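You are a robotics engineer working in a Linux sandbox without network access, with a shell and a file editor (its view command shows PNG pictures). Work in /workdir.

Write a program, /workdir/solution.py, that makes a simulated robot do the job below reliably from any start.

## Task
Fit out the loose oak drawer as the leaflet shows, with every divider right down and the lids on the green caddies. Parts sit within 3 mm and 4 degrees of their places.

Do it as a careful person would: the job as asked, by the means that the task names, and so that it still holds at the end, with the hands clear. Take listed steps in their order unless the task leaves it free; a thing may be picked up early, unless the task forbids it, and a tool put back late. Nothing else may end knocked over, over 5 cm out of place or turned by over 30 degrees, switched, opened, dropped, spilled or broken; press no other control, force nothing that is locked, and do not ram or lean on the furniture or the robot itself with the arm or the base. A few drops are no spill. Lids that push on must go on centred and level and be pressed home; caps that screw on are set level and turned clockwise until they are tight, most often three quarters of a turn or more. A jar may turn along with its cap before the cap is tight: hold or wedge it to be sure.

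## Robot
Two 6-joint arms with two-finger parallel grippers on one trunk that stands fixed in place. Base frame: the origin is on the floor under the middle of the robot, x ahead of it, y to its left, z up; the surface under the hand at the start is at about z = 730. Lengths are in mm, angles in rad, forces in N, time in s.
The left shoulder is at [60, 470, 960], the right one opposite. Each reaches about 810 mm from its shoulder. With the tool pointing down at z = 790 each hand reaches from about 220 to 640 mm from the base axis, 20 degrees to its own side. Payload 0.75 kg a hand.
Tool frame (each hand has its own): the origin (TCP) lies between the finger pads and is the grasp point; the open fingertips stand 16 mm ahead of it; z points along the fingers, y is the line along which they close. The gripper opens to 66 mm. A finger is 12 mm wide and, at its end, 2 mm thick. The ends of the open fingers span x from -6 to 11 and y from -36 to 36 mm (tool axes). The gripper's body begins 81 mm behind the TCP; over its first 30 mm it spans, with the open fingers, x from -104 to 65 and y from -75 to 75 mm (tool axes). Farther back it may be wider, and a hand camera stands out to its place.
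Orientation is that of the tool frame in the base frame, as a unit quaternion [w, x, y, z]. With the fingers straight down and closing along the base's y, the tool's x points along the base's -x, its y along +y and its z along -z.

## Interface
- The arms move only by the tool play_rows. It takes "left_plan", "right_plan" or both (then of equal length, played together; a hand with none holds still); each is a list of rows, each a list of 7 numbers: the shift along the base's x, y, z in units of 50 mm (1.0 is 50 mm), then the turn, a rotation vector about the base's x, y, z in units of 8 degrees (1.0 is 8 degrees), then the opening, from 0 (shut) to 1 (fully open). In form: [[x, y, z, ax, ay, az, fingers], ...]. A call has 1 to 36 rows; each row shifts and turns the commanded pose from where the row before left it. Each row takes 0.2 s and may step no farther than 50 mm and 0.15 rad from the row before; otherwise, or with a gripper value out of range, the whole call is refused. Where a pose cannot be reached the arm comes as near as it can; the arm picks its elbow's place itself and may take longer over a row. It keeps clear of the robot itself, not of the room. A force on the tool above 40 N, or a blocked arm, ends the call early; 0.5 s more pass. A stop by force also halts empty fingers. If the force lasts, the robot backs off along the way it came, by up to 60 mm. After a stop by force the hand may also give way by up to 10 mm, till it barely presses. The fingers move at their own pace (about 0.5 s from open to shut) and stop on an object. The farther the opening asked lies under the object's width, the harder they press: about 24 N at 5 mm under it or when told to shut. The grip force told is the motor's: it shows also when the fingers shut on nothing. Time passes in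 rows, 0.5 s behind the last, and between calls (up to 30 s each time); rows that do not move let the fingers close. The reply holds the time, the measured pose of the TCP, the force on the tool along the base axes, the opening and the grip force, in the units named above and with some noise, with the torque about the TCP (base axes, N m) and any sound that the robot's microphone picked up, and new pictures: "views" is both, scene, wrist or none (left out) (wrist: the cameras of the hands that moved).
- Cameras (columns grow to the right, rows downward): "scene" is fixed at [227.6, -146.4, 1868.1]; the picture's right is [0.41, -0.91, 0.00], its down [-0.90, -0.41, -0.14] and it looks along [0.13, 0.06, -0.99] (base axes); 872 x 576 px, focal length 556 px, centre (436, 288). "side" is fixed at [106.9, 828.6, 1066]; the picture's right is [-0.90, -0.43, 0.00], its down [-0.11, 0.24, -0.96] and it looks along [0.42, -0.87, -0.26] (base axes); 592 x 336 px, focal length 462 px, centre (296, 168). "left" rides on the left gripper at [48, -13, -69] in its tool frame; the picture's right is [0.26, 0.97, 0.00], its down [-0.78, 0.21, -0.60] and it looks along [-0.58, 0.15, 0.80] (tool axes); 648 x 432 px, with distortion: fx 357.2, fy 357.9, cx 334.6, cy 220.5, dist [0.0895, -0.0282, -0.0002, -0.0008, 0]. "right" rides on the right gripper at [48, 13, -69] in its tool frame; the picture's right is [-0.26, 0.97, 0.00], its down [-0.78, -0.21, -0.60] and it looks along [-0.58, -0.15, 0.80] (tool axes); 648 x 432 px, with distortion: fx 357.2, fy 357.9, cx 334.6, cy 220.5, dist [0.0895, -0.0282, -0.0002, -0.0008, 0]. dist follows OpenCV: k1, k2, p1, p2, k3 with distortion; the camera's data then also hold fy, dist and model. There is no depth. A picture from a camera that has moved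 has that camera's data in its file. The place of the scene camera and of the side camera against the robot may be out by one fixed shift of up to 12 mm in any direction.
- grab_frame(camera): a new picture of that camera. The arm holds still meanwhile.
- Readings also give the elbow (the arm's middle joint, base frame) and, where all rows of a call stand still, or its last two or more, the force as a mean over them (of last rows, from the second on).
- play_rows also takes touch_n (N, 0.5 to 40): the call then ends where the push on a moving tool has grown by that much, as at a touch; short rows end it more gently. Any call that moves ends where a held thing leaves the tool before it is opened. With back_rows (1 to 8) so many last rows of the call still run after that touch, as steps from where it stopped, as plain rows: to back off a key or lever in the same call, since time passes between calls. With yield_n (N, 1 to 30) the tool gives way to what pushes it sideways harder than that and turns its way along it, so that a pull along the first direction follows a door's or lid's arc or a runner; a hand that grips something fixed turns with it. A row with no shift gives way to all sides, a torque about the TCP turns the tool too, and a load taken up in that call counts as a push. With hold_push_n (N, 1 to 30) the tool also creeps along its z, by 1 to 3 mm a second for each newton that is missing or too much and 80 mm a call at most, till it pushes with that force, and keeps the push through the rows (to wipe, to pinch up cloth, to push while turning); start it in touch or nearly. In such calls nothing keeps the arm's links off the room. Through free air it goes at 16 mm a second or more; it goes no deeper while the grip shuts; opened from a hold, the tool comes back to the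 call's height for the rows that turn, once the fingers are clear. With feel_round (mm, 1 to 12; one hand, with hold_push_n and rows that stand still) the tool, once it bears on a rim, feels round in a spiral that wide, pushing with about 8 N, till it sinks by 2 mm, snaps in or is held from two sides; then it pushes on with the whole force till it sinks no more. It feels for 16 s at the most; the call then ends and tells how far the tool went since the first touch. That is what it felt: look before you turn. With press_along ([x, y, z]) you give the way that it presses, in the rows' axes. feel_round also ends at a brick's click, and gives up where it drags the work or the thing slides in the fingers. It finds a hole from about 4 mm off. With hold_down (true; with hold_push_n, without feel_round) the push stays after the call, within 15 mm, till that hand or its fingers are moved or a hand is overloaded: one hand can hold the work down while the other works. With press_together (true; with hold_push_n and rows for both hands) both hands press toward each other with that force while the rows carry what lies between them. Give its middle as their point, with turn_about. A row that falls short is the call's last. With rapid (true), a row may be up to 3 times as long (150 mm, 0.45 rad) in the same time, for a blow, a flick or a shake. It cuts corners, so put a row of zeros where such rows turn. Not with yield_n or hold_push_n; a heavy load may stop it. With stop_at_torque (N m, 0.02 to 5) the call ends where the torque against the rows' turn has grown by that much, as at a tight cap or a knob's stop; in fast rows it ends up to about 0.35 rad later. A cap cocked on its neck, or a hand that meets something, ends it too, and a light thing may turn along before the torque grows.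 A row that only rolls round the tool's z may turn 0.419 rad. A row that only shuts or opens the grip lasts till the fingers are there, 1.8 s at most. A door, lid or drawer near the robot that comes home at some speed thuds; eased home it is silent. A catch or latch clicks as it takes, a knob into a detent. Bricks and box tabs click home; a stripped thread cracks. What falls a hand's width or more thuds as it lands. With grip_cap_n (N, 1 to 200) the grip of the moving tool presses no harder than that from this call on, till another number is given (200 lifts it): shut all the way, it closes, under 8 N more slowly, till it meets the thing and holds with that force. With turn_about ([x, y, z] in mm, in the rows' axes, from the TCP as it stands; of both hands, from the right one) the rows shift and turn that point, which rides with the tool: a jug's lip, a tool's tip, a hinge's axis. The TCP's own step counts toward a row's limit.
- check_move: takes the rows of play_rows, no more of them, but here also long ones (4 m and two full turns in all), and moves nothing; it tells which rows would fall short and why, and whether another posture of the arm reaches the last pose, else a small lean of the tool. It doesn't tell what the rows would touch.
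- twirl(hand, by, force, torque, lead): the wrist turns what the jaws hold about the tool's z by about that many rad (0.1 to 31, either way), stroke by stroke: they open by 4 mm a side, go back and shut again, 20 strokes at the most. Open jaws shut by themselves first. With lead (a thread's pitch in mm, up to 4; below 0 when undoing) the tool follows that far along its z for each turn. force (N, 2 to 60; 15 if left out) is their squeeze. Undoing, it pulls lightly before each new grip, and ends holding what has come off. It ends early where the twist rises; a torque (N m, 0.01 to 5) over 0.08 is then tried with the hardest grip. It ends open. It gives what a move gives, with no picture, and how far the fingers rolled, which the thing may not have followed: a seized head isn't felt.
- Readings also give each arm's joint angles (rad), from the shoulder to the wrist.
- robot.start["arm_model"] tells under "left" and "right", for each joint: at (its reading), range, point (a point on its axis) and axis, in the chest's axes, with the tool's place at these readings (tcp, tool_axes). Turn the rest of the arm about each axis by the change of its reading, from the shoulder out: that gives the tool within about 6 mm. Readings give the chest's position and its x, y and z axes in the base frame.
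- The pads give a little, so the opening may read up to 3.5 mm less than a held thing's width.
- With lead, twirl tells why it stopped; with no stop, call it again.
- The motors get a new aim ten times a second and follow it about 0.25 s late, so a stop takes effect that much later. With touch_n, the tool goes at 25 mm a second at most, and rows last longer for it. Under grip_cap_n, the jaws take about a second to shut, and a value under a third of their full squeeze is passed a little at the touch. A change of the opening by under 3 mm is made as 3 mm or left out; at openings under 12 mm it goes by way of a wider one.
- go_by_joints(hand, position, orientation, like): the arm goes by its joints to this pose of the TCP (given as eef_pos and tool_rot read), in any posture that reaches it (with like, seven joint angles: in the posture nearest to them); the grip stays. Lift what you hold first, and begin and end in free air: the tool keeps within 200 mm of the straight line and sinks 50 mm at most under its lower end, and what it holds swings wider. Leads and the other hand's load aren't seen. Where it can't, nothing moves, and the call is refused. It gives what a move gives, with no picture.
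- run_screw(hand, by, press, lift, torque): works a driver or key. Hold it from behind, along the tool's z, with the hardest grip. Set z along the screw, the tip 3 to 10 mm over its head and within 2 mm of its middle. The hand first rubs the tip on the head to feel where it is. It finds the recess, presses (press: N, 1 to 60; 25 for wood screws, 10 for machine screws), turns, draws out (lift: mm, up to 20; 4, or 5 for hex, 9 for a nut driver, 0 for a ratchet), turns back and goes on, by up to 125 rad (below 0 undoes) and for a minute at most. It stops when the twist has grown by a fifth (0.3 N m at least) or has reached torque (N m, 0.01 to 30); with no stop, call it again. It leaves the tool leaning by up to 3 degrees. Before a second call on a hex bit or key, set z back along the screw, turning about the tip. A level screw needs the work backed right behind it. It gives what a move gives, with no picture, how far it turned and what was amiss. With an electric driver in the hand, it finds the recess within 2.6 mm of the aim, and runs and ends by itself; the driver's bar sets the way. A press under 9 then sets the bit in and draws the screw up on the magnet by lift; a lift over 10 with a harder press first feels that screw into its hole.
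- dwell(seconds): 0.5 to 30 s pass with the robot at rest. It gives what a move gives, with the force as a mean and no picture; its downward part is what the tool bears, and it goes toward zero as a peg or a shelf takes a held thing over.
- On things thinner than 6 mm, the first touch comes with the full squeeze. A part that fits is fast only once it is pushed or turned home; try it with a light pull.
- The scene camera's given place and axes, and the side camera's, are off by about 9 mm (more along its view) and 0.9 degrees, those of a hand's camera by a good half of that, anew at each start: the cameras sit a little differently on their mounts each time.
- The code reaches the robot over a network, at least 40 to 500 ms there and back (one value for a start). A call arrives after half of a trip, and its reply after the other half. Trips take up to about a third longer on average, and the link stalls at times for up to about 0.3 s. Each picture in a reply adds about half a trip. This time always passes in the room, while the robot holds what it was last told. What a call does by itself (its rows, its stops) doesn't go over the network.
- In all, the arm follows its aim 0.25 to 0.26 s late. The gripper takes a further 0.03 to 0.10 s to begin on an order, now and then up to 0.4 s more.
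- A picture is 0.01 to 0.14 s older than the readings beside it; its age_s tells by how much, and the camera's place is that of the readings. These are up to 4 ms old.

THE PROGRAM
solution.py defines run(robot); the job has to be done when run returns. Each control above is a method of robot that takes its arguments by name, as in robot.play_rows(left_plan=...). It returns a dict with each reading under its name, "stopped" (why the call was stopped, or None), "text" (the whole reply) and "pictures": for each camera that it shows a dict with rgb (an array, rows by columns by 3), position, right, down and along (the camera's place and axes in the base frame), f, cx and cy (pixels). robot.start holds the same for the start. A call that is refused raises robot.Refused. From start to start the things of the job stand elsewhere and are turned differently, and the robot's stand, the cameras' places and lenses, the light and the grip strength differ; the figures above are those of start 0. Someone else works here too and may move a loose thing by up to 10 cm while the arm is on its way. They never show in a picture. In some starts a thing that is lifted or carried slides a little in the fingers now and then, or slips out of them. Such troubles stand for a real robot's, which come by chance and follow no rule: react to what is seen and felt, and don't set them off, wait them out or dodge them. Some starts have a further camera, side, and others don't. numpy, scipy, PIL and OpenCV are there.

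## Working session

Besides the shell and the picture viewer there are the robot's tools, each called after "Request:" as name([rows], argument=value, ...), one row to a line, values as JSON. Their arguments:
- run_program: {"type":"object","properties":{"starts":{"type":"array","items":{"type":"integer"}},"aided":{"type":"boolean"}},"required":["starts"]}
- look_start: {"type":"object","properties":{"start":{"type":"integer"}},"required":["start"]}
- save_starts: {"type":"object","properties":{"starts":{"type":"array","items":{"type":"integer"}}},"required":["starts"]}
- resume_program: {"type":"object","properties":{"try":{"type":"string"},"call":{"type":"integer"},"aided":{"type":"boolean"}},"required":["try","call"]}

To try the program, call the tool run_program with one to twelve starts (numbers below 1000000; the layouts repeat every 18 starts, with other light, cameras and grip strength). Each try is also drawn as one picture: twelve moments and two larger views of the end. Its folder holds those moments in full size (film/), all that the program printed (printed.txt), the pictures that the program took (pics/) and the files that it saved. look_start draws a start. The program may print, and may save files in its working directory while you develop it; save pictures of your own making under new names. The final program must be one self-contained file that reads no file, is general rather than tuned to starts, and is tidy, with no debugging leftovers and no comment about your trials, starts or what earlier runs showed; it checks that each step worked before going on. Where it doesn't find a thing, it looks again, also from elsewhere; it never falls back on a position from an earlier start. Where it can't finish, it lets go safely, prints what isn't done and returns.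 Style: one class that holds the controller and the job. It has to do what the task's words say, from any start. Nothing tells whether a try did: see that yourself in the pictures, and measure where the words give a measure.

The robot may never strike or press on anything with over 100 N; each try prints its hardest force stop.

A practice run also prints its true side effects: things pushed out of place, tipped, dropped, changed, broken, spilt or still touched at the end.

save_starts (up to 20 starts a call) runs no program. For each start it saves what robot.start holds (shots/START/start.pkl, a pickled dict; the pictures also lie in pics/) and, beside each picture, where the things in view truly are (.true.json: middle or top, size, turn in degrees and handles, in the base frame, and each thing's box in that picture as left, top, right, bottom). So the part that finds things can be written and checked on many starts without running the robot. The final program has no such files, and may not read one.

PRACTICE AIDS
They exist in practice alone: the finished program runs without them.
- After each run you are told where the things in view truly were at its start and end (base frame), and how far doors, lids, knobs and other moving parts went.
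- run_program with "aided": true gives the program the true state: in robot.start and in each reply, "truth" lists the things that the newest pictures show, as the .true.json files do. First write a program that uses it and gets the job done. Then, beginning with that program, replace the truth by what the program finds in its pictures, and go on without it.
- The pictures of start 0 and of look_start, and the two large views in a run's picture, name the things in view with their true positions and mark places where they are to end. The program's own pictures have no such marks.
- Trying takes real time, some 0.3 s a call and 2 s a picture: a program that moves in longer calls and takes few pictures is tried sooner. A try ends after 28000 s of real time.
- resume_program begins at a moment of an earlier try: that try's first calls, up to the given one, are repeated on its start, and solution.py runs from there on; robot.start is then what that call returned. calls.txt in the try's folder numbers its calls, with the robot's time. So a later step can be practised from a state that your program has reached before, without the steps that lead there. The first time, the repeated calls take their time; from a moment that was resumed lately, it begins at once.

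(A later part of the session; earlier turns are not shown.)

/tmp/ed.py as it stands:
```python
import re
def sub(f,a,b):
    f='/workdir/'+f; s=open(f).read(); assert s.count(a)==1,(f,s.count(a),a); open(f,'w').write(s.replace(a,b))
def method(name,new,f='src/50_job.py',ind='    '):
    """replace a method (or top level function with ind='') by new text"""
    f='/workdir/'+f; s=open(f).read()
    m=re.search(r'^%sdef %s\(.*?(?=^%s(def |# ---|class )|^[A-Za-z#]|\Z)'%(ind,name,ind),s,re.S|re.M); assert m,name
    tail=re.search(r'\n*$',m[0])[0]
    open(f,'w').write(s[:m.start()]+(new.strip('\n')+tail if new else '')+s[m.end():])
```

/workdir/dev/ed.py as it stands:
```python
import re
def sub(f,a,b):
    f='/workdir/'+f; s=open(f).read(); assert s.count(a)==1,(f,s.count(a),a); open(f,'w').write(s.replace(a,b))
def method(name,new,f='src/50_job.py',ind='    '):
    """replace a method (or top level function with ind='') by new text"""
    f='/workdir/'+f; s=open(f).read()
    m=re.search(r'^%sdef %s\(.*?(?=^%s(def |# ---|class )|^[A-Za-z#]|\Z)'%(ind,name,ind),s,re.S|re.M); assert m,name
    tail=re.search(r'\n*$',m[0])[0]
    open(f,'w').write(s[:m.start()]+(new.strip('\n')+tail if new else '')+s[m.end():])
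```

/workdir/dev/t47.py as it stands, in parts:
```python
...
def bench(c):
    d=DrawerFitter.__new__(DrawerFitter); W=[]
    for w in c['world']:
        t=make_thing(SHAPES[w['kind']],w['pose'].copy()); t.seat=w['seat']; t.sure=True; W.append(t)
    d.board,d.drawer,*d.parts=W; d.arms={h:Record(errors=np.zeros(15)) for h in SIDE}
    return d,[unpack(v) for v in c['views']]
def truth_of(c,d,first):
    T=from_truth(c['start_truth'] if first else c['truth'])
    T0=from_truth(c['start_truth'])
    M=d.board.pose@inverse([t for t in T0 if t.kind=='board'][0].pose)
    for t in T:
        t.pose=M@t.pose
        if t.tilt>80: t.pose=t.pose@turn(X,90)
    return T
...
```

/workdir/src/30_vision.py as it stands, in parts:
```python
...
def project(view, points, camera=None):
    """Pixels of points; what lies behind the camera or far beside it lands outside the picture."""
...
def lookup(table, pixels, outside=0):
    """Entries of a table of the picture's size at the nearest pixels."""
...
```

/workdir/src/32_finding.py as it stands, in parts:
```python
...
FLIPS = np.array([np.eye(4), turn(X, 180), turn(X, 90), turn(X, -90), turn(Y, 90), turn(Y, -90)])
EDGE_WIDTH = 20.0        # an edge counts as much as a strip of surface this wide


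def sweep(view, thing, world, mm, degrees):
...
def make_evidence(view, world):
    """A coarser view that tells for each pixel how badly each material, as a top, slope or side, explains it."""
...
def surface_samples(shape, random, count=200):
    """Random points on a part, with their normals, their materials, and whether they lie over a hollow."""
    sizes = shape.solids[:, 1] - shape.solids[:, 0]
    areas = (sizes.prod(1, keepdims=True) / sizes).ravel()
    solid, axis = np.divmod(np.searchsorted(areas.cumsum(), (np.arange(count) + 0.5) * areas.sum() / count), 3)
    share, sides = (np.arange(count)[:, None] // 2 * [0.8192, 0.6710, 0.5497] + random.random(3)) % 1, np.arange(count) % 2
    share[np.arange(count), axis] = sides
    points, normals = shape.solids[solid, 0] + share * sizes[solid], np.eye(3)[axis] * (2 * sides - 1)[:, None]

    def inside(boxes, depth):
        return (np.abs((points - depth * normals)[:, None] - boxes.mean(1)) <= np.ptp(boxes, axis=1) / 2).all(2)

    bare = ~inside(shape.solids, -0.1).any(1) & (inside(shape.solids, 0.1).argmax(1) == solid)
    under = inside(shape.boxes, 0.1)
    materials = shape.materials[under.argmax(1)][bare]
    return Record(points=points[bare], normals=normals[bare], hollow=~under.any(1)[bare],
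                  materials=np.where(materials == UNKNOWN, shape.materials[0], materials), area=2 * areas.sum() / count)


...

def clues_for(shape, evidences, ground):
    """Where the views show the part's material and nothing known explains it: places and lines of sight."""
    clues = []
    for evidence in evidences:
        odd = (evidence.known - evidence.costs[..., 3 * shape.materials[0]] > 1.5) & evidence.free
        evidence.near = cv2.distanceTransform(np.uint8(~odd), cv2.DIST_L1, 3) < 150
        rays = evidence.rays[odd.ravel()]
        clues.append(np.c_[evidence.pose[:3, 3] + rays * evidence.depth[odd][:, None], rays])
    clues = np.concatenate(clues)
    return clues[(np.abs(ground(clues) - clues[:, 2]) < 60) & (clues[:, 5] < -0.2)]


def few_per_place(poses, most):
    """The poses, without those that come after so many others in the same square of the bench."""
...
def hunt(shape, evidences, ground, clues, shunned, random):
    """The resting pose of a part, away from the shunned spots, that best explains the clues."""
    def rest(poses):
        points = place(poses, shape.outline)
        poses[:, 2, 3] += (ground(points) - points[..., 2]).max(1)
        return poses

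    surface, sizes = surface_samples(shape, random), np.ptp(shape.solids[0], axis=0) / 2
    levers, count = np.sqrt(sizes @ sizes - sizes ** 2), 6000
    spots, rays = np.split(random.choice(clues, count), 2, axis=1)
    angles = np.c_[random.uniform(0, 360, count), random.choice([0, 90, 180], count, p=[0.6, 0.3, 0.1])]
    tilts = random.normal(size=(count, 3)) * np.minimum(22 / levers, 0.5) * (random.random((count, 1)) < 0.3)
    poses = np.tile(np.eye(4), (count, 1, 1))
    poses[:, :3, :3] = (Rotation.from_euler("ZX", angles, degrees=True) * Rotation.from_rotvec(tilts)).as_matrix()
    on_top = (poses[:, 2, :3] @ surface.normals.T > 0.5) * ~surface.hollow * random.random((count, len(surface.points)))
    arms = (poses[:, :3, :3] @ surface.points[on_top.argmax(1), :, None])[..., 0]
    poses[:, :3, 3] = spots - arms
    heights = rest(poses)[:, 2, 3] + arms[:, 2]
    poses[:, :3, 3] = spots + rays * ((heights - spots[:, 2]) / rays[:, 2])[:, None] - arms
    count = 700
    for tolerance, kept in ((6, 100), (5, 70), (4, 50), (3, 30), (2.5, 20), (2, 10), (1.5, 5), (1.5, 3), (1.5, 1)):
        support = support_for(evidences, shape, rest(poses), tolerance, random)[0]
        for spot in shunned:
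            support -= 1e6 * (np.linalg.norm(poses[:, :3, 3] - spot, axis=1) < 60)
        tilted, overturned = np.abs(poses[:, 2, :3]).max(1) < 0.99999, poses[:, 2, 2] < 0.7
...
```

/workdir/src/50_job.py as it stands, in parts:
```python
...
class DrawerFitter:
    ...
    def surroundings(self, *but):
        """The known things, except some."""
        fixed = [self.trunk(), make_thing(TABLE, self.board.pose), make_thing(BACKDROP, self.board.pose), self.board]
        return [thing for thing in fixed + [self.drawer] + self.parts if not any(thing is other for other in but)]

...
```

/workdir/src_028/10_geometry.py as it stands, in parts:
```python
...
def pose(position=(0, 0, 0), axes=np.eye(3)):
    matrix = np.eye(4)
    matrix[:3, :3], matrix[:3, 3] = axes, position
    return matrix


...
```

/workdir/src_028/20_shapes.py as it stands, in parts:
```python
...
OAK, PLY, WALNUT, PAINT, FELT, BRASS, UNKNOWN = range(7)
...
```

```bash
cd /workdir && cat src/30_vision.py; cat dev/t56.py dev/t47.py dev/rc_hook.py
```

```text
# ---------------------------------------------------------------- pictures

FINEST = 2.2             # pixels a mm; no edge is sharper than that
WIDE = (7, 6, 4, 3, 2, 1.5, 1.5)    # pixels; how far off edges are sought, round by round


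def make_view(picture):
    """A picture with its camera; `free` marks the pixels that the robot itself does not cover."""
    left, _, right = np.linalg.svd(np.array([picture["right"], picture["down"], picture["along"]]).T)
    rgb = np.asarray(picture["rgb"])
    return Record(pose=pose(picture["position"], left @ right), rgb=rgb,
                  image=cv2.GaussianBlur(rgb.astype(np.float32), (0, 0), 0.6),
                  focal=np.array([picture["f"], picture.get("fy", picture["f"])]),
                  centre=np.array([picture["cx"], picture["cy"]]) - 0.5,
                  dist=np.array(picture.get("dist", np.zeros(5)), float),
                  free=np.ones(rgb.shape[:2], bool), gain=np.ones(3), gradients={})


def project(view, points, camera=None):
    """Pixels of points; what lies behind the camera or far beside it lands outside the picture."""
    camera = view.pose if camera is None else camera
    local = (points - camera[..., None, :3, 3]) @ camera[..., :3, :3]
    flat = np.clip(local[..., :2] / np.maximum(local[..., 2:], 1e-3), -30, 30)
    square = np.minimum((flat * flat).sum(-1, keepdims=True), 2.0)
    return flat * (1 + view.dist[0] * square + view.dist[1] * square ** 2) * view.focal + view.centre


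def sight_lines(view, pixels):
    """Unit directions of pixels, in base axes."""
    bent = flat = (pixels - view.centre) / view.focal
    for _ in range(4):
        square = (flat * flat).sum(-1, keepdims=True)
        flat = bent / (1 + view.dist[0] * square + view.dist[1] * square ** 2)
    return unit(np.concatenate([flat, np.ones_like(flat[..., :1])], -1)) @ view.pose[:3, :3].T


def lookup(table, pixels, outside=0):
    """Entries of a table of the picture's size at the nearest pixels."""
    column, row = np.moveaxis(np.rint(pixels).astype(int), -1, 0)
    inside = (column >= 0) & (column < table.shape[1]) & (row >= 0) & (row < table.shape[0])
    values = table[row * inside, column * inside]
    values[~inside] = outside
    return values


def edge_samples(view, thing, world, spacing):
    """Points on the thing's edges that the view shows: places, directions, and the colour step to expect.

    Close to the camera, where edges look round, `zoom` pixels count as one. Edges that fall together in the
    picture each have a `share` of it."""
    eye, edges = view.pose[:3, 3], place(thing.pose, thing.shape.edges)
    spans = edges[:, 1] - edges[:, 0]
    length = np.linalg.norm(np.cross(spans, unit(edges.mean(1) - eye)), axis=1)
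    pixels = length * np.minimum(view.focal[0] / np.linalg.norm(edges.mean(1) - eye, axis=1), FINEST)
    counts = np.minimum(np.where(pixels > 3, np.ceil(pixels / spacing), 0), 80).astype(int)
    which = np.repeat(np.arange(len(edges)), counts)
    part = (np.arange(len(which)) - np.repeat(np.cumsum(counts) - counts, counts) + 0.5) / counts[which]
    points = edges[which, 0] + spans[which] * part[:, None]
    keep = np.flatnonzero(lookup(view.free, project(view, points)))
    distance = np.linalg.norm(points[keep] - eye, axis=1)
    shown = cast(world, eye, unit(points[keep] - eye))[0] > distance - 0.2
    points, along, scale = points[keep[shown]], unit(spans[which[keep[shown]]]), view.focal[0] / distance[shown]
    zoom = np.maximum(scale / FINEST, 1)
    across = unit(np.cross(along, points - eye)) * (1.3 * zoom / scale)[:, None]
    depth, material, up = (values.reshape(2, -1) for values in
                           cast(world, eye, unit(np.r_[points - across, points + across] - eye)))
    in_shadow = (up > 0.7) & (up[::-1] < 0.3) & (material != material[::-1]) & (depth < distance[shown] + 6).all(0)
    colours = shade(material, up) * view.gain * np.where(in_shadow, 0.55, 1)[..., None]
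    step = (colours[1] - colours[0]) * ((material != UNKNOWN).all(0) * (1 - 0.3 * in_shadow.any(0)))[:, None]
    samples = Record(points=place(inverse(thing.pose), points), along=along @ thing.pose[:3, :3],
                     across=across @ thing.pose[:3, :3], step=step, zoom=zoom, which=which[keep[shown]])
    pixels, normal = edge_normals(view, thing, samples)
    aside, ahead = (np.abs(axis @ pixels.T - (axis * pixels).sum(1, keepdims=True)) / zoom[:, None]
                    for axis in (normal, normal[:, ::-1] * [-1, 1]))
    twins = (aside < 2) & (ahead < spacing / 2) & (np.abs(normal @ normal.T) > 0.95)
    samples.share = 1 / (1 + (twins & (samples.which != samples.which[:, None])).any(1))
    return samples


def edge_levers(view, points, normal):
    """By how many pixels edge points move along their normals in the picture, for a mm along each base axis."""
    depth = (points - view.pose[:3, 3]) @ view.pose[:3, 2]
    lever = normal @ view.pose[:3, :2].T
    lever -= ((points - view.pose[:3, 3]) * lever).sum(1, keepdims=True) / depth[:, None] * view.pose[:3, 2]
    return lever * (view.focal[0] / depth)[:, None]


def edge_normals(view, thing, samples):
    """The pixels of edge samples, and the directions across the edges in the picture."""
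    pixels, ahead, beside = (project(view, place(thing.pose, samples.points + shift))
                             for shift in (0, samples.along, samples.across))
    normal = unit(ahead - pixels)[:, ::-1] * [-1, 1]
    return pixels, normal * np.sign(((beside - pixels) * normal).sum(1))[:, None]


def information(view, thing, world):
    """How firmly the view would fix the thing's pose: the inverse of a covariance."""
    samples = edge_samples(view, thing, world, 9)
    points = place(thing.pose, samples.points)
    lever = edge_levers(view, points, edge_normals(view, thing, samples)[1]) / samples.zoom[:, None]
    rows = np.c_[lever, np.cross(points - thing.pose[:3, 3], lever)]
    crowd = (np.abs(samples.along @ samples.along.T) > 0.9).sum(1)
    return (rows.T * np.clip(np.linalg.norm(samples.step, axis=1) / 60, 0.3, 1) / (1 + crowd / 8)) @ rows


def match_edges(view, thing, samples, reach):
    """Looks across each edge sample for the edge in the picture, up to `reach` pixels off."""
    points = place(thing.pose, samples.points)
    pixels, normal = edge_normals(view, thing, samples)
    stride = normal * samples.zoom[:, None]
    tangent = stride[:, ::-1] * [-1, 1]
    stops = np.arange(-np.ceil(reach) - 1, np.ceil(reach) + 1.1, 0.5)
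    line = pixels[:, None] + stops[:, None] * stride[:, None]
    profile = sum(cv2.remap(view.image, (line + shift * tangent[:, None]).astype(np.float32), None,
                            cv2.INTER_CUBIC, borderMode=cv2.BORDER_REPLICATE) for shift in (-1.5, 0, 1.5)) / 3
    slope = profile[:, 2:] - profile[:, :-2]
    contrast = np.linalg.norm(samples.step, axis=1)
    signed = contrast > 25
    response = np.where(signed[:, None], (slope * unit(samples.step)[:, None]).sum(2),
                        0.6 * np.linalg.norm(slope, axis=2))
    middle, stops = response[:, 1:-1], stops[2:-2]
    peak = (middle >= response[:, :-2]) & (middle > response[:, 2:]) & (middle > 2.5)
    peak &= lookup(view.free, line[:, 2:-2])
    score = peak * np.sqrt(np.abs(middle)) * np.exp(-(stops / (reach + 0.5)) ** 2)
    best, rows = score.argmax(1), np.arange(len(points))
    before, top, after = (response[rows, best + k] for k in range(3))
    error = stops[best] + 0.25 * (before - after) / np.minimum(before - 2 * top + after, -1e-6)
    weight = (score.max(1) > 0) * np.minimum(top / 14, 1) * np.where(signed, 1, 0.6 if reach < 3.5 else 0.2)
    return Record(points=points, error=np.where(weight > 0, error, 9), weight=weight, contrast=contrast,
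                  lever=edge_levers(view, points, normal) / samples.zoom[:, None])


def gradients(view, blur):
    """The picture's colour gradients at about this blur, scaled so that an edge gives its step."""
    blur = 2 ** (np.clip(np.round(2 * np.log2(blur)), -1, 7) / 2)
    if blur not in view.gradients:
        smooth = cv2.GaussianBlur(view.image, (0, 0), blur) * np.float32(0.313 * np.hypot(blur, 1))
        view.gradients[blur] = np.stack([cv2.Sobel(smooth, -1, 1, 0), cv2.Sobel(smooth, -1, 0, 1)], 2).astype(np.int16)
    return view.gradients[blur]


def edge_support(view, thing, samples, poses, tolerance):
    """How many of the thing's edge samples the picture bears out, within some mm, for each of these nearby poses."""
    normal = edge_normals(view, thing, samples)[1]
    tangent = normal[:, ::-1] * [-1, 1]
    scale = view.focal[0] / np.median(np.linalg.norm(place(thing.pose, samples.points) - view.pose[:3, 3], axis=1))
    spots = project(view, place(poses, samples.points))
    slope = lookup(gradients(view, tolerance * scale), spots)
    across, along = (slope[:, :, 0] * axis[:, :1] + slope[:, :, 1] * axis[:, 1:]
                     for axis in (normal.astype(np.float32), tangent.astype(np.float32)))
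    signed = np.linalg.norm(samples.step, axis=1) > 25
    strength = np.where(signed, np.einsum("knc,nc->kn", across, unit(samples.step).astype(np.float32)),
                        0.5 * np.linalg.norm(across, axis=2))
    strength = np.maximum(strength - np.linalg.norm(along, axis=2), 0)
    weight = samples.share * np.where(signed, 1, 0.5)
    return np.where(lookup(view.free, spots), strength / (strength + 18) - 0.25, 0) @ weight


def search(views, thing, world, doubt, knock):
    """Moves a thing to the pose that the edges in the pictures bear out best: within its doubt, or as far
    beyond that as a knock may have taken it."""
    random, origin, found = np.random.default_rng(0), thing.pose, []
    root, firmness = np.linalg.cholesky(3 * doubt + knock), np.linalg.inv([doubt, doubt + knock])
    stages = [(1.3, 2.5, 2000), (0.5, 1.7, 900), (0.25, 1.1, 500), (0.1, 0.7, 300)]
    for first in (0, 2):
        kept, thing.pose = np.zeros((1, 6)), origin
        for width, tolerance, count in stages[first:]:
            noise = random.normal(size=(count, 6)) * random.choice([0.5, 1, 1.5], (count, 1))
            steps = np.r_[kept, np.resize(kept, (count, 6)) + width * noise @ root.T]
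            near, far = (steps @ firmness * steps).sum(2)
            poses, score = all_moved(origin, steps), -1.5 * np.log1p(near / 9) - 0.25 * far
            for view in views:
                samples = edge_samples(view, thing, world, 9)
                if len(samples.points):
                    score += edge_support(view, thing, samples, poses, tolerance)
            order = np.argsort(-score)
            kept, thing.pose = steps[order[:int(40 * width) + 3]], poses[order[0]]
        found.append((score.max(), thing.pose))
    thing.pose = max(found, key=lambda result: result[0])[1]


def fit(views, things, world, doubts, reaches, knocks=(), spacing=6):
    """Moves cameras and things until the things' edges lie on the edges in the pictures.

    `doubts` pairs each camera or thing that may move with the covariance of its present pose; for the first of
    them, `knocks` tell how much farther they may have been knocked. Each gets the covariance of the result;
    each view and thing gets the number of edge samples that were `seen` and the share that `agree`."""
    slot = {id(item): slice(6 * k, 6 * k + 6) for k, (item, _) in enumerate(doubts)}
    origins = [item.pose for item, _ in doubts]
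    firmness = block_diag(np.zeros((0, 0)), *[np.linalg.inv(doubt) for _, doubt in doubts])
    for (thing, doubt), knock in zip(doubts, knocks):
        search(views, thing, world, doubt, knock)
    for round_, reach in enumerate(reaches):
        if round_ % 2 == 0:
            pairs = [(view, thing, edge_samples(view, thing, world, spacing)) for view in views for thing in things]
            pairs = [pair for pair in pairs if len(pair[2].points)]
        rows, errors, weights = [np.zeros((0, len(firmness)))], [[]], [[]]
        for item in views + things:
            item.seen, item.agree = 0.0, 0.0
        for view, thing, samples in pairs:
            match = match_edges(view, thing, samples, reach)
            levers = np.zeros((len(match.error), len(firmness)))
            for item, sign in ((thing, 1), (view, -1)):
                if id(item) in slot:
                    arm = match.points - item.pose[:3, 3]
                    levers[:, slot[id(item)]] = sign * np.c_[match.lever, np.cross(arm, match.lever)]
            rows.append(levers)
            errors.append(match.error)
            weights.append(match.weight * samples.share)
            clear = match.contrast > 30 * view.gain.mean()
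            for item in (view, thing):
                item.seen += clear.sum()
                item.agree += (clear * (np.abs(match.error) < 1.2) * np.minimum(2 * match.weight, 1)).sum()
        rows, errors, weights = np.concatenate(rows), np.concatenate(errors), np.concatenate(weights)
        drift = np.concatenate([offset(item.pose, origin) for (item, _), origin in zip(doubts, origins)] + [[]])
        step = np.zeros(len(firmness))
        for width in (0.6, 0.4, 0.3, 0.25):
            prior = firmness.copy()
            for own, (_, doubt), knock in zip(slot.values(), doubts, knocks):
                surprise = (drift + step)[own] @ firmness[own, own] @ (drift + step)[own]
                prior[own, own] = np.linalg.inv(doubt + knock * np.clip((surprise - 6) / 90, 0, 1))
            trust = weights / (1 + ((errors - rows @ step) / max(width * reach, 1.1)) ** 2) ** 2 / max(2, reach - 4)
            normal = (rows.T * trust) @ rows + prior
            step = np.linalg.solve(normal, rows.T @ (trust * errors) - prior @ drift)
        for item, _ in doubts:
            item.pose = moved(item.pose, step[slot[id(item)]])
    covariance = np.linalg.inv(normal)
    for item, _ in doubts:
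        item.covariance = covariance[slot[id(item)], slot[id(item)]]
    for item in views + things:
        item.agree /= max(item.seen, 1)


def cover(view, hulls, margin):
    """Takes convex bodies out of the view's free pixels."""
    mask = np.zeros(view.free.shape, np.uint8)
    for hull in hulls:
        depth = (hull - view.pose[:3, 3]) @ view.pose[:3, 2] - 6
        front, back = depth > 0, depth <= 0
        share = (depth[front, None] / (depth[front, None] - depth[back]))[..., None]
        cuts = hull[front, None] * (1 - share) + hull[back] * share
        if front.any():
            pixels = project(view, np.r_[hull[front], cuts.reshape(-1, 3)])
            cv2.fillConvexPoly(mask, cv2.convexHull(pixels.astype(np.int32)), 1)
    view.free &= cv2.dilate(mask, np.ones((2 * margin + 1,) * 2, np.uint8)) == 0


def render(view, world, pixels):
    """The colours that the known things would give these pixels, where these are and their material."""
    directions = sight_lines(view, pixels)
    reach, material, up = cast(world, view.pose[:3, 3], directions)
    return shade(material, up), view.pose[:3, 3] + directions * np.minimum(reach, 5e3)[:, None], material


def pixel_grid(view, pitch):
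    pixels = np.stack(np.meshgrid(*[np.arange(pitch // 2, n, pitch) for n in view.free.shape[::-1]]), -1)
    return pixels.reshape(-1, 2).astype(float)


def tone(colours):
    """Two hues and a brightness, each scaled by how much it varies over one surface."""
    red, green, blue = np.moveaxis(np.log(colours + np.float32(12)), -1, 0)
    return np.stack([(red - green) / 0.08, (green - blue) / 0.09, (red + green) / 0.55], -1)


def balance(view, world):
    """Finds the camera's gain in each colour from the known surfaces in the view."""
    pixels = pixel_grid(view, 10)
    pixels = pixels[lookup(view.free, pixels)]
    colours, _, material = render(view, world, pixels)
    seen = lookup(view.image, pixels)
    usable = (material != UNKNOWN) & (seen.max(1) < 250)
    if usable.sum() > 30:
        ratio = np.log((seen[usable] + 4) / (colours[usable] + 4))
        view.gain = np.exp(np.median(ratio[:, 1]) + np.median(ratio - ratio[:, 1:2], axis=0))


def aim(view, world):
    """Moves a badly known camera until the known surfaces have the colours that the picture shows there."""
    random, root, origin = np.random.default_rng(0), np.linalg.cholesky(view.doubt), view.pose
    picture, pixels = tone(cv2.GaussianBlur(view.image, (0, 0), 1.5)), pixel_grid(view, 15)
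    kept = np.zeros((1, 6))
    for width, count in ((1.2, 3000), (0.6, 1200), (0.35, 900), (0.2, 700), (0.1, 500), (0.05, 300)):
        colours, points, material = render(view, world, pixels)
        draws = np.r_[kept, np.resize(kept, (count, 6)) + width * random.normal(size=(count, 6))]
        cameras, costs = all_moved(origin, draws @ root.T), []
        for some in np.array_split(cameras, 6):
            spots = project(view, points[material != UNKNOWN], some)
            shown = lookup(view.free, spots)[..., None]
            gap = lookup(picture, spots) - tone(colours[material != UNKNOWN]).astype(np.float32)
            gap -= (gap * shown).sum(1, keepdims=True) / np.maximum(shown.sum(1, keepdims=True), 1)
            cost = (np.minimum((gap * gap).sum(2, keepdims=True), 9) * shown).sum((1, 2))
            costs.append((cost + 400) / (shown.sum((1, 2)) + 60))
        order = np.argsort(np.concatenate(costs) + 0.004 * (draws ** 2).sum(1))
        kept, view.pose = draws[order[:int(25 * width) + 3]], cameras[order[0]]


def register(views, landmarks, doubts, knocks, world):
    """Fits hand cameras and the things in doubt to the pictures. Where that leaves a picture badly explained,
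    its camera may be farther off than its doubt allows; a second try first places it by the landmarks alone."""
    unsure = max(np.degrees(np.sqrt(view.doubt[3:, 3:].trace())) for view in views)
    for view in views:
        if unsure > 1.5:
            aim(view, world)
        balance(view, world)
    things = [thing for thing, _ in doubts]
    items, tries = views + things, []
    origins = [item.pose for item in items]
    while True:
        fit(views, landmarks[:1] + things, world, [*doubts, *((view, view.doubt) for view in views)],
            (16, 12, 9, 7) * bool(unsure > 0.6) + WIDE[1:], knocks * bool(unsure < 0.6))
        tries.append((sum(view.agree * view.seen for view in views) / (1 + sum(view.seen for view in views))
                      - 0.03 * len(tries), [dict(vars(item)) for item in items]))
        lost = [view for view in views if view.agree < 0.7 and view.seen > 80]
        if not lost or len(tries) == 2 or unsure > 0.6:
            break
        for item, origin in zip(items, origins):
            item.pose = origin
        for view in lost:
            fit([view], landmarks, world, [(view, view.doubt + spread(3, 0.7))], (14, 11, 9) + WIDE)
    for item, state in zip(items, max(tries, key=lambda result: result[0])[1]):
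        vars(item).update(state)
    return unsure < 0.6
# how often a single missing part is found: t56.py RUN:k seeds
exec(open('dev/t47.py').read().split("if __name__")[0])
if os.environ.get('SET'): exec(os.environ['SET'])
run,k=sys.argv[1].split(':'); c=pickle.load(open(f'cases/rc_{run}.pkl','rb'))[int(k)]
d,views=bench(c); T=truth_of(c,d,True); world=d.surroundings(); ev=[make_evidence(v,world) for v in views]; ground=ground_of(world,d.board); kind=list(d.missing())[0]
_h=hunt
def hunt(*a):
    p=_h(*a); print((inverse(d.board.pose)@p)[:3,3].round(),'%.0f'%presence(ev,make_thing(a[0],p))[0],end=' '); return p
for seed in range(int(sys.argv[2])):
    p=seek(SHAPES[kind],ev,world,ground,[],np.random.default_rng(seed)); print('=>',judge([p],T) if p else None,flush=True)
# t47.py RUN[:k] ... : re-runs recognise on saved cases
exec(open('dev/sv.py').read())
def bench(c):
    d=DrawerFitter.__new__(DrawerFitter); W=[]
    for w in c['world']:
        t=make_thing(SHAPES[w['kind']],w['pose'].copy()); t.seat=w['seat']; t.sure=True; W.append(t)
    d.board,d.drawer,*d.parts=W; d.arms={h:Record(errors=np.zeros(15)) for h in SIDE}
    return d,[unpack(v) for v in c['views']]
def truth_of(c,d,first):
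    T=from_truth(c['start_truth'] if first else c['truth'])
    T0=from_truth(c['start_truth'])
    M=d.board.pose@inverse([t for t in T0 if t.kind=='board'][0].pose)
    for t in T:
        t.pose=M@t.pose
        if t.tilt>80: t.pose=t.pose@turn(X,90)
    return T
if __name__=='__main__':
  for a in sys.argv[1:]:
    run,_,ks=a.partition(':'); C=pickle.load(open(f'cases/rc_{run}.pkl','rb'))
    for k in ([int(x) for x in ks.split(',')] if ks else [0]):
        c=C[k]; d,views=bench(c); n=len(d.parts); t=time.process_time(); d.recognise(views)
        print(run,k,'%.0fs'%(time.process_time()-t),judge(d.parts[n:],truth_of(c,d,c['call']<60),kinds=True),dict(d.missing()),flush=True)
# hook for replay.py: also dumps the inputs of each recognise() call -> cases/rc_RUN.pkl ; FIRST=1 stops after the first survey
rcases=[]; _rc=Dev.recognise; _pool=[]
def _pv(v):
    for o,k in _pool:
        if o is v: return k
    _pool.append((v,dict(png=cv2.imencode('.png',v.rgb)[1],free=cv2.imencode('.png',v.free.astype(np.uint8))[1]))); return _pool[-1][1]
def rc(s,views):
    if len(views)>1:
        rcases.append(dict(call=s.robot.n,truth=s.reply.get('truth'),start_truth=start['truth'],world=[pack(t) for t in [s.board,s.drawer]+[p for p in s.parts if p.sure]],
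          views=[dict({k:copy.deepcopy(x) for k,x in vars(v).items() if k not in('arm','rgb','image','free','gradients')},**_pv(v)) for v in views]))
        pickle.dump(rcases,open('/workdir/cases/rc_%s.pkl'%sys.argv[1],'wb'))
    else: _pool.clear()
    _rc(s,views)
Dev.recognise=rc
if os.environ.get('FIRST'):
    def _stop(s,*a): os._exit(0)
    Dev.fill_all=_stop
```

```bash
cd /workdir && cat dev/wrap.py dev/x0.py dev/mk.py dev/replay.py; ls -la cases | head -60
```

```text
# ======================= development wrapper (not part of the final program)
import pickle as _pk, time as _tm, traceback as _tb, zlib as _zl, base64 as _b64
np.set_printoptions(linewidth=220, suppress=True, precision=1)
NAMES={'lane divider':'lane divider','one-slot divider':'one-slot divider','long walnut divider':'long divider','short walnut divider':'short divider','painted caddy':'green caddy','walnut caddy':'walnut caddy','caddy lid':'lid','loose oak drawer':'drawer','drawer kit board':'board'}
def from_truth(T):
    out=[]
    for x in T:
        if x['name'] not in NAMES: continue
        k=NAMES[x['name']]; P=pose(x['centre'])@turn(Z,x['yaw'])
        if k=='drawer': P=P@turn(Z,180)@pose([0,-23.5,-50])
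        if k=='board': P=P@turn(Z,90)@pose([0,0,-2])
        if k=='lid': P=P@pose([0,0,-7.5])
        if x['tilt']>80: P=P@turn(X,90)
        t=make_thing(SHAPES[k],P); t.tilt=x['tilt']; t.seat=None; out.append(t)
    return out
def draw(view,things,world,scale=1.5,label=''):
    im=view.rgb.copy(); im[~view.free]=im[~view.free]//2+[40,0,40]
    im=cv2.resize(im,None,fx=scale,fy=scale,interpolation=cv2.INTER_CUBIC)
    for t in things:
        s=edge_samples(view,t,world,5)
        for u in (project(view,place(t.pose,s.points))+.5)*scale-.5: cv2.circle(im,tuple((u*16).round().astype(int)),12,(0,0,255),-1,cv2.LINE_AA,4)
    cv2.putText(im,label,(4,14),0,.5,(255,255,0))
    return im
def six(v): return np.r_[v[:3],np.degrees(v[3:])].round(1)
class Spy:
    def __init__(s,robot): s.robot=robot; s.start=robot.start; s.Refused=robot.Refused; s.calls=[]; s.n=0
    def __getattr__(s,name):
        def f(**kw):
            r=getattr(s.robot,name)(**kw); s.n+=1
            q=dict(r)
            if q.get('pictures'): q['pictures']={c:{**p,'rgb':cv2.imencode('.png',np.asarray(p['rgb']))[1]} for c,p in q['pictures'].items()}
            s.calls.append((name,kw,q)); return r
        return f
class Dev(DrawerFitter):
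    shots=0; quiet=False
    def note(s,*a):
        print('[%d t%.0f]'%(s.robot.n,s.reply['time']),*a,file=s.out,flush=True)
    def use_truth(s):
        T=from_truth(s.robot.start['truth'])
        s.board=[t for t in T if t.kind=='board'][0]; s.drawer=[t for t in T if t.kind=='drawer'][0]
        s.parts=[t for t in T if t.kind in s.grasps]; s.home=s.drawer.pose
        for p in s.parts: p.sure=True
    def look(s,arms,doubts=(),**kw):
        doubts=list(doubts); old=[t.pose for t,_ in doubts]; d0=s.drawer.pose
        views=super().look(arms,doubts,**kw)
        for v in views:
            s.shots+=1
            s.note(' look#%d'%s.shots,v.arm.hand,'agree %.2f/%d'%(v.agree,v.seen),'cam',six(offset(v.pose,v.expected)),'drawer %.2f/%d'%(s.drawer.agree,s.drawer.seen),six(offset(s.drawer.pose,d0))[[0,1,5]])
            cv2.imwrite('v%03d.jpg'%s.shots,draw(v,[s.board,s.drawer]+[t for t,_ in doubts],s.surroundings(),1.5,str(s.shots))[...,::-1])
        for (t,_),o in zip(doubts,old): s.note('   ',t.kind,'%.2f/%d'%(t.agree,t.seen),'moved',six(offset(t.pose,o)),'sd',six(np.sqrt(np.diag(t.covariance))*10)/10)
        return views
    def take_bearings(s,arm):
        V=super().take_bearings(arm); s.note('BEARINGS',arm.hand,' '.join('%.2f'%v.agree for v in V)); return V
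    def true_misfit(s,kind,seat):
        T=from_truth(s.reply.get('truth') or []); dr=[t for t in T if t.kind=='drawer']; c=[t for t in T if t.kind==kind]
        if not dr or not c: return 'no truth'
        t=min(c,key=lambda t:np.linalg.norm(t.pose[:3,3]-(dr[0].pose@seat)[:3,3])); o=six(offset(inverse(dr[0].pose)@t.pose,seat)); n=len(t.shape.symmetries)
        return 'TRUE %s yaw %.1f tilt %.1f'%(o[:3],(o[5]+180/n)%(360/n)-180/n,t.tilt)
    def put_in(s,arm,seat,*a):
        s._seat=seat; p=arm.held; s.note('PUT',p.kind,arm.hand); r=super().put_in(arm,seat,*a)
        s.note('DONE',p.kind,'est',six(offset(p.seat,seat)) if p.seat is not None else None,s.true_misfit(p.kind,seat)); s._seat=None; return r
    def measure_held(s,arm,*a,**k):
        r=super().measure_held(arm,*a,**k)
        if getattr(s,'_seat',None) is not None: s.note('    est',six(offset(inverse(s.drawer.pose)@arm.held.pose,s._seat)),s.true_misfit(arm.held.kind,s._seat),'grip',six(offset(arm.grip,inverse(arm.grasp.pose))))
        return r
    def sink(s,arm,seat,*a,**k):
        s.note('  sink',np.round(a,1),'from',six(offset(inverse(s.drawer.pose)@arm.held.pose,seat))); r=super().sink(arm,seat,*a,**k)
        s.note('  sunk to',six(offset(inverse(s.drawer.pose)@arm.held.pose,seat)),'cmd err',six(offset(s.tool(arm),tool_at(arm,arm.goal)))); return r
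    def confirm(s,part,views):
        r=super().confirm(part,views)
        if not r: s.note('  UNCONFIRMED',part.kind,'%.2f/%d'%(part.agree,part.seen),s.is_fitted(part),'P%.1f'%presence([make_evidence(v,s.surroundings(part)) for v in views],part)[1])
        return r
    def coax(s,arm,seat):
        s.note('  COAX',s.misfit(arm.held,seat)[[0,4],2]); super().coax(arm,seat); s.note('  coaxed',s.misfit(arm.held,seat)[[0,4],2])
    def learn_lag(s,arm,course,travelled):
        s.lags.append((s.robot.n,arm.hand,course,travelled,arm.aim-arm.joints,arm.joints)); super().learn_lag(arm,course,travelled)
    lags=[]
    def plan(s,kind,seat,*a):
        t=_tm.process_time(); p=super().plan(kind,seat,*a)
        s.note('PLAN',kind,seat[:2,3],'cost %.1f'%p.cost,*(('slide %.0f'%p.slide,p.route,p.part.pose[:3,3],'lean %.0f'%np.degrees(np.arccos(-(p.part.pose@p.way.tool)[2,2]))) if p.cost<np.inf else ()),'cpu %.1f'%(_tm.process_time()-t)); return p
    def note_hold(s,arm,part,grasp,meant):
        s.note('  pinch miss',six(offset(inverse(part.pose@meant)@s.tool(arm),np.eye(4))),s.width(arm)); super().note_hold(arm,part,grasp,meant)
    def check_hold(s,arm):
        if abs(s.width(arm)+1.5-arm.grasp.width)>2: s.note('  hold',arm.hand,s.width(arm))
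        super().check_hold(arm)
    def recognise(s,views):
        t=_tm.process_time(); old=[p for p in s.parts if p.sure]; super().recognise(views); T=from_truth(s.reply.get('truth') or [])
        s.note('RECOGNISE',len(views),'cpu %.0f'%(_tm.process_time()-t),' | '.join('%s%s %.0f,%.0f,%.0f t%.0f %.2f/%d%s'%(p.kind[:5],'' if p.sure else '?',*p.pose[:3,3],np.degrees(np.arccos(np.clip(p.pose[2,2],-1,1))),p.agree,p.seen,' m%.1f'%p.margin if p.margin<np.inf else '') for p in s.parts if not any(p is o for o in old) and (len(views)>1 or old)),dict(s.missing()))
        if len(views)==1: s.shots+=1; cv2.imwrite('v%03d.jpg'%s.shots,draw(views[0],[s.drawer]+s.parts,s.surroundings(),1.5,str(s.shots))[...,::-1])
    def attempt(s,*acts):
        def wrap(a):
            def f():
                try: a()
                except (Trouble,s.robot.Refused) as e: s.note('TROUBLE',e,'@',' '.join(x.name for x in _tb.extract_tb(e.__traceback__)[1:] if x.name not in('drive','play'))); s.troubles+=1; raise
            return f
        if s.troubles>=s.MAXT: raise RuntimeError('too many troubles')
        return super().attempt(*map(wrap,acts))
    troubles=0; MAXT=6
    def fill(s,kind,seat):
        s.checkpoint('s%d'%(13-len(s.open_seats()))); return super().fill(kind,seat)
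    def put_down(s,arm): s.note('PUTDOWN',arm.held.kind); super().put_down(arm)
    def slide_drawer(s,d): super().slide_drawer(d); s.note('SLID',round(d),'drawn %.0f yaw %.1f'%(s.drawn(),heading(s.drawer.pose)))
    def checkpoint(s,name):
        st={k:v for k,v in vars(s).items() if k in('arms','scene','board','drawer','parts','home','shots')}
        class P(_pk.Pickler):
            def persistent_id(_,o):
                for k,v in SHAPES.items():
                    if o is v: return k
                if isinstance(o,np.ndarray) and o.size>50000: return ('big',o.shape,o.dtype.str)
        with open('cp_%s_%d.pkl'%(name,s.robot.n),'wb') as f: P(f).dump(st)
    def restore(s,blob):
        import io
        class U(_pk.Unpickler):
            def persistent_load(_,k): return np.ones(k[1],k[2]) if isinstance(k,tuple) else SHAPES[k]
        st=U(io.BytesIO(_zl.decompress(_b64.b64decode(blob)))).load(); s.robot.n=CALL0
        vars(s).update(st); s.sense(s.robot.start)
def run(robot):
    spy=Spy(robot); t0=_tm.time()
    if STATE:
        class Fake:
            pass
        spy.start=dict(robot.start); spy.start['pictures']={h:dict(right=X,down=Y,along=Z,position=0*Z,rgb=np.zeros((4,4,3),np.uint8),f=1,cx=1,cy=1) for h in SIDE}
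    d=Dev(spy); d.out=open('out.txt','w')
    if STATE: d.restore(STATE)
    try: main(d)
    except Exception:
        print(_tb.format_exc()[-120:]); d.note(_tb.format_exc())
    finally:
        d.note('end, real %.0f s, cpu %.0f s, MB %d'%(_tm.time()-t0,_tm.process_time(),__import__('resource').getrusage(0).ru_maxrss/1e3)); _pk.dump((dict(robot.start),spy.calls),open('calls.pkl','wb')); _pk.dump(d.lags,open('lags.pkl','wb'))
def main(d):
    if STATE: d.attempt(d.fill_all,d.finish) or d.do_job()
    else: d.do_job()
# usage: mk.py experiment [checkpoint.pkl]
import sys,glob,zlib,base64,re
s=''.join(open(f).read() for f in sorted(glob.glob('/workdir/src/*.py')))
s=s.split('\n\ndef run(robot)')[0]
s+=open('/workdir/dev/wrap.py').read()
if len(sys.argv)>2:
    s+='STATE=%r\nCALL0=%s\n'%(base64.b64encode(zlib.compress(open(sys.argv[2],'rb').read())).decode(),re.findall(r'_(\d+)\.pkl',sys.argv[2])[0])
else: s+='STATE=None\n'
s+=open('/workdir/dev/%s.py'%sys.argv[1]).read()
open('/workdir/solution.py','w').write(s); compile(s,'solution.py','exec')
# replay.py RUN : re-runs the run's program on its recorded replies, and dumps each look as a test case (cases/RUN.pkl)
import os; os.environ["OMP_NUM_THREADS"]=os.environ["OPENBLAS_NUM_THREADS"]="1"
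import sys,os,pickle,copy
R='/workdir/runs/'+sys.argv[1]
exec(compile(open(R+'/solution.py').read(),'solution.py','exec'))
start,calls=pickle.load(open(R+'/calls.pkl','rb'))
class Rep:
    class Refused(Exception): pass
    def __init__(s): s.start=start; s.k=0
    def __getattr__(s,name):
        def f(**kw):
            n,k,r=calls[s.k]; s.k+=1; assert n==name and set(k)==set(kw),(s.k,n,name)
            r=dict(r)
            if r.get('pictures'): r['pictures']={c:{**p,'rgb':cv2.imdecode(p['rgb'],1)} for c,p in r['pictures'].items()}
            return r
        return f
cases=[]; _hv=Dev.hand_views; _lk=Dev.look
def pack(t): return dict(kind=t.kind,pose=t.pose.copy(),seat=getattr(t,'seat',None))
def hv(s,arms):
    vs=_hv(s,arms); W=[s.board,s.drawer]+s.parts
    cases.append(dict(call=s.robot.n,truth=s.reply.get('truth'),world=[pack(t) for t in W],doubts=[([i for i,w in enumerate(W) if w is t][0],d) for t,d in s._d],
        held={h:(s.tool(a),[i for i,w in enumerate(W) if w is a.held][0]) for h,a in s.arms.items() if a.held},
        views=[dict({k:x for k,x in vars(v).items() if k not in('arm','rgb','image','free','gradients')},hand=v.arm.hand,png=cv2.imencode('.png',v.rgb)[1],free=cv2.imencode('.png',v.free.astype(np.uint8))[1]) for v in vs]))
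    return vs
def lk(s,arms,doubts=(),**kw): s._d=list(doubts); return _lk(s,arms,doubts,**kw)
Dev.hand_views=hv; Dev.look=lk
if len(sys.argv)>2: exec(open(sys.argv[2]).read())
os.makedirs('/workdir/cases',exist_ok=True); os.makedirs('/tmp/rp'+sys.argv[1],exist_ok=True); os.chdir('/tmp/rp'+sys.argv[1]); run(Rep())
pickle.dump(cases,open('/workdir/cases/%s.pkl'%sys.argv[1],'wb')); print(len(cases))
total 1043032
drwxr-xr-x  2 agent agent      4096 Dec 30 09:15 .
drwxr-xr-x 12 agent agent      4096 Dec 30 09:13 ..
-rw-r--r--  1 agent agent  32238795 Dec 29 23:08 015_start0.pkl
-rw-r--r--  1 agent agent  42454340 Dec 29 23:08 015_start17.pkl
-rw-r--r--  1 agent agent  50076346 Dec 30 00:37 019_start0.pkl
-rw-r--r--  1 agent agent  53603778 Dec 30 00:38 019_start12.pkl
-rw-r--r--  1 agent agent  18884143 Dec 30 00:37 019_start5.pkl
-rw-r--r--  1 agent agent  32763180 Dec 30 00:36 021_start0.pkl
-rw-r--r--  1 agent agent  30867406 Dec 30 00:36 021_start6.pkl
-rw-r--r--  1 agent agent  31374085 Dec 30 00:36 021_start7.pkl
-rw-r--r--  1 agent agent  88020190 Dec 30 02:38 023_start18.pkl
-rw-r--r--  1 agent agent 104947339 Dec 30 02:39 023_start19.pkl
-rw-r--r--  1 agent agent  78129300 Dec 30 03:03 023_start20.pkl
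-rw-r--r--  1 agent agent  81441065 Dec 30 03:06 023_start21.pkl
-rw-r--r--  1 agent agent 104464034 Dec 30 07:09 026_start29.pkl
-rw-r--r--  1 agent agent 100271456 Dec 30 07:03 026_start30.pkl
-rw-r--r--  1 agent agent  91103815 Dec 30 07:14 026_start32.pkl
-rw-r--r--  1 agent agent     29595 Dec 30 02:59 cam_023_start18.pkl
-rw-r--r--  1 agent agent     38572 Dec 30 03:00 cam_023_start19.pkl
-rw-r--r--  1 agent agent     29598 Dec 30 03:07 cam_023_start20.pkl
-rw-r--r--  1 agent agent     37809 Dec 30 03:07 cam_023_start21.pkl
-rw-r--r--  1 agent agent   5831916 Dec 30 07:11 rc_024_start23.pkl
-rw-r--r--  1 agent agent   6516871 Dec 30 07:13 rc_024_start24.pkl
-rw-r--r--  1 agent agent   6306938 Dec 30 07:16 rc_024_start25.pkl
-rw-r--r--  1 agent agent   5483803 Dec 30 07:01 rc_025_start22.pkl
-rw-r--r--  1 agent agent   5642459 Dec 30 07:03 rc_025_start27.pkl
-rw-r--r--  1 agent agent   6746338 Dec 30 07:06 rc_025_start28.pkl
-rw-r--r--  1 agent agent   5798879 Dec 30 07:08 rc_025_start33.pkl
-rw-r--r--  1 agent agent   6669516 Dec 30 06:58 rc_026_start26.pkl
-rw-r--r--  1 agent agent   7562321 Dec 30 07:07 rc_026_start29.pkl
-rw-r--r--  1 agent agent  17029345 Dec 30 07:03 rc_026_start30.pkl
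-rw-r--r--  1 agent agent   7445860 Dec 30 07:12 rc_026_start32.pkl
-rw-r--r--  1 agent agent   6360908 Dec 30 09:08 rc_028_start34.pkl
-rw-r--r--  1 agent agent   9616339 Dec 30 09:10 rc_028_start49.pkl
-rw-r--r--  1 agent agent  30187256 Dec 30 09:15 scenes.pkl
```

```bash
cd /workdir && cat dev/sv.py && cat > dev/t57.py <<'EOF'
# clue maps for a case: t57.py RUN:k
exec(open('dev/t47.py').read().split("if __name__")[0])
run,k=sys.argv[1].split(':'); c=pickle.load(open(f'cases/rc_{run}.pkl','rb'))[int(k)]
d,views=bench(c); T=truth_of(c,d,True); world=d.surroundings(); ev=[make_evidence(v,world) for v in views]
lids=[t for t in T if t.kind=='lid']
tiles=[]
for e,v in zip(ev,views):
  for l in lids:
    if any(np.linalg.norm(l.pose[:3,3]-p.pose[:3,3])<20 for p in d.parts): continue
    u=project(e,l.pose[None,:3,3])[0]
    if not lookup(e.free,u[None])[0]: continue
    r=int(e.focal[0]/np.linalg.norm(l.pose[:3,3]-e.pose[:3,3])*70)
    def crop(a): 
        a=cv2.copyMakeBorder(a,r,r,r,r,0); x,y=u.round().astype(int); return cv2.resize(a[y:y+2*r,x:x+2*r],(160,160),interpolation=0)
    m=np.stack([np.clip((e.known-e.costs[...,3*OAK])*80,0,255),np.clip((e.known-e.costs[...,3*BRASS+1])*80,0,255),np.clip((e.known-e.costs[...,3*OAK+2])*80,0,255)],2)
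    tiles.append(np.vstack([crop(e.image.astype(np.uint8)),crop(m.astype(np.uint8))]))
    print([int(((e.known-e.costs[...,j]>1.5)&e.free).sum()) for j in (3*OAK,3*BRASS+1)])
cv2.imwrite('pics/a.png',np.hstack(tiles)[...,::-1])
EOF
timeout 300 python3 dev/t57.py 028_start34:3
```

```text
exec(open('dev/lib.py').read())
import time,re
def unpack(v):
    r=Record(**v); r.rgb=cv2.imdecode(v['png'],1); r.free=cv2.imdecode(v['free'],0)>0; r.image=cv2.GaussianBlur(r.rgb.astype(np.float32),(0,0),.6); r.gradients={}; return r
def load_survey(run):
    S=pickle.load(open(glob.glob(f'runs/*_start{run}/survey.pkl')[-1] if str(run).isdigit() else f'runs/{run}/survey.pkl','rb'))
    b=make_thing(SHAPES['board'],S['board']); d=make_thing(SHAPES['drawer'],S['drawer']); T=from_truth(S['truth'])
    M=b.pose@inverse([t for t in T if t.kind=='board'][0].pose)
    for t in T:
        t.pose=M@t.pose
        if t.tilt>80: t.pose=t.pose@turn(X,90)
    return [unpack(v) for v in S['views']],[make_thing(TABLE,b.pose),make_thing(BACKDROP,b.pose),b,d],T
def judge(found,T,tol=6,kinds=False):
    out=[]
    for f in found:
        same=[t for t in T if t.shape.bounds.tolist()==f.shape.bounds.tolist() and t.shape.materials[0]==f.shape.materials[0]]
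        t=min(same,key=lambda t:np.linalg.norm(t.pose[:3,3]-f.pose[:3,3])); e=np.linalg.norm(t.pose[:3,3]-f.pose[:3,3])
        tl=np.degrees(np.arccos(np.clip(f.pose[2,2],-1,1))); ya=(heading(f.pose)-heading(t.pose)); p=90 if 'div' not in f.kind else 360 if kinds and f.kind!='long divider' else 180; ya=(ya+p/2)%p-p/2
        tt=t.tilt
        if 'div' in f.kind and not kinds: tl=min(tl,180-tl); tt=min(tt,180-tt)
        ok=e<tol and abs(ya)<tol+1 and abs(tl-tt)<1.6*tol and (not kinds or t.kind==f.kind)
        q=('%.2f/%d'%(f.agree,f.seen) if hasattr(f,'agree') else '')+('/m%.1f'%f.margin if getattr(f,'margin',np.inf)<np.inf else '')+('' if getattr(f,'sure',1) else '?')
        out.append(q if ok else '<%s e%.0f y%.0f t%.0f/%d q%s>'%(f.kind[:7],e,ya,tl,t.tilt,q))
    return ' '.join(out)
KINDS=['lane divider']*3+['long divider']+['green caddy']*2+['walnut caddy']*2+['lid']*2+['short divider']*2
[1234, 589]
[192, 99]
```

View /workdir/pics/a.png

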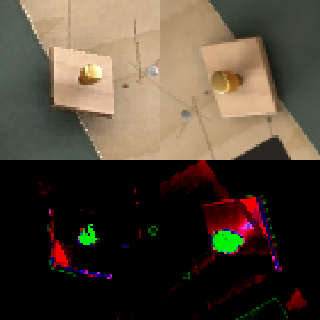

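```bash
cd /workdir && cp -r src src_ctx10 && cat > /tmp/e1.py <<'EOF'
exec(open('dev/ed.py').read())
F='src/32_finding.py'
method('clues_for','''def clues_for(shape, evidences, ground):
    """Where the views show a material of the part and nothing known explains it: rows of place, line of sight
    and material."""
    clues, materials = [], np.setdiff1d(shape.materials, [UNKNOWN])
    for evidence in evidences:
        odd = (evidence.known[..., None] - evidence.costs[..., 3 * materials] > 1.5) & evidence.free[..., None]
        evidence.near = cv2.distanceTransform(np.uint8(~odd.any(2)), cv2.DIST_L1, 3) < 150
        pixel, which = np.nonzero(odd.reshape(-1, len(materials)))
        rays = evidence.rays[pixel]
        clues.append(np.c_[evidence.pose[:3, 3] + rays * evidence.depth.ravel()[pixel, None], rays, materials[which]])
    clues = np.concatenate(clues)
    return clues[(np.abs(ground(clues) - clues[:, 2]) < 60) & (clues[:, 5] < -0.2)]
''',F,'')
sub(F,'''    spots, rays = np.split(random.choice(clues, count), 2, axis=1)
''','''    _, group, crowd = np.unique(np.c_[clues[:, :2] // 70, clues[:, 6]], axis=0, return_inverse=True, return_counts=True)
    chances = crowd[group.ravel()] ** -0.5
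    spots, rays, materials = np.split(random.choice(clues, count, p=chances / chances.sum()), (3, 6), axis=1)
''')
sub(F,'''    on_top = (poses[:, 2, :3] @ surface.normals.T > 0.5) * ~surface.hollow * random.random((count, len(surface.points)))
    arms = (poses[:, :3, :3] @ surface.points[on_top.argmax(1), :, None])[..., 0]
''','''    on_top = (poses[:, 2, :3] @ surface.normals.T > 0.5) & ~surface.hollow & (surface.materials == materials)
    arms = (poses[:, :3, :3] @ surface.points[(on_top * random.random(on_top.shape)).argmax(1), :, None])[..., 0]
''')
EOF
python3 /tmp/e1.py && timeout 550 python3 dev/t56.py 028_start34:3 8
```

```text
[ 185. -254.   21.] 7639 [ 97. -27.  41.] 3853 [-203.  177.   29.] 1929 [-205.  269.   28.] 3481 [95. 48. 45.] 5994 [-211. -291.   27.] 2126 => <lid e395 y-34 t118/0 q0.33/93?>
[94. 45. 45.] 6119 [ 95. -34.  44.] 3665 [ 197. -261.   31.] 3441 [-114. -471.    5.] 4534 => 0.96/53?
[-116. -471.    6.] 5465 => 0.96/53?
[-204.  242.   25.] 3004 [96. 34. 45.] 5800 [-207.  378.   28.] -1018 [ 185. -250.   21.] 6161 [-115. -472.    5.] 3799 => 0.95/55?
[96. 52. 43.] 6483 [ 186. -251.   21.] 6985 [-114. -472.    5.] 2493 => 0.95/55?
[96. 56. 43.] 6619 [ 96. -32.  45.] 4316 [-191.  401.   37.] -648 [ 185. -266.   20.] 6444 [-115. -470.    6.] 4853 => 0.96/53?
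[94. 49. 43.] 6072 [-205.  272.   26.] 3065 [-115. -469.    8.] 4295 => 0.95/55?
[ 97. -25.  41.] 4232 [95. 52. 44.] 6645 [-210.  421.   26.] 1379 [-114. -472.    5.] 3940 => 0.95/55?
```

```bash
cd /workdir && cat > /tmp/e1.py <<'EOF'
exec(open('dev/ed.py').read())
F='src/32_finding.py'
sub(F,'''                  materials=np.where(materials == UNKNOWN, shape.materials[0], materials), area=2 * areas.sum() / count)''',
'''                  materials=np.where(materials == UNKNOWN, shape.materials[0], materials),
                  area=2 * areas.sum() / count * np.where(materials == BRASS, KNOB_WEIGHT, 1))''')
sub(F,'''as a strip of surface this wide
''','''as a strip of surface this wide
KNOB_WEIGHT = 3.0        # brass tells more than wood, of which there is much about
''')
EOF
python3 /tmp/e1.py && timeout 550 python3 dev/t56.py 028_start34:3 8
```

```text
[-204.  272.   22.] 845 [-223. -319.   -1.] 1089 [-117. -469.   10.] 61 [ 195. -268.   22.] 2793 [-230. -138.   10.] 784 [-214.  450.   26.] 570 => <lid e149 y39 t62/0 q0.14/373?>
[-204.  393.   21.] -5913 [-114. -471.    6.] 2408 => 0.95/55?
[-116. -474.    8.] 644 [-218. -319.   -6.] 707 [-205.  242.   29.] 1198 [-214.  415.   17.] 638 [-213. -142.   28.] 1442 [ 196. -248.   40.] 4981 => <lid e347 y-11 t115/15 q0.46/23?>
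[-115. -473.    7.] 2428 => 0.90/55?
[ 191. -257.   19.] 3361 [-122. -468.    8.] 1768 => 0.94/55?
[ 199. -245.   38.] 4485 [-114. -472.    8.] 1455 [-229. -305.  -14.] 910 [-227.   13.    3.] 570 [-227.  258.    7.] 662 [-205.  106.   29.] 557 => <lid e165 y-15 t132/0 q0.22/266?>
[-229. -322.   -7.] 1274 [-114. -469.    8.] 2526 => 0.94/53?
[-115. -473.    6.] 3575 => 0.95/55?
```

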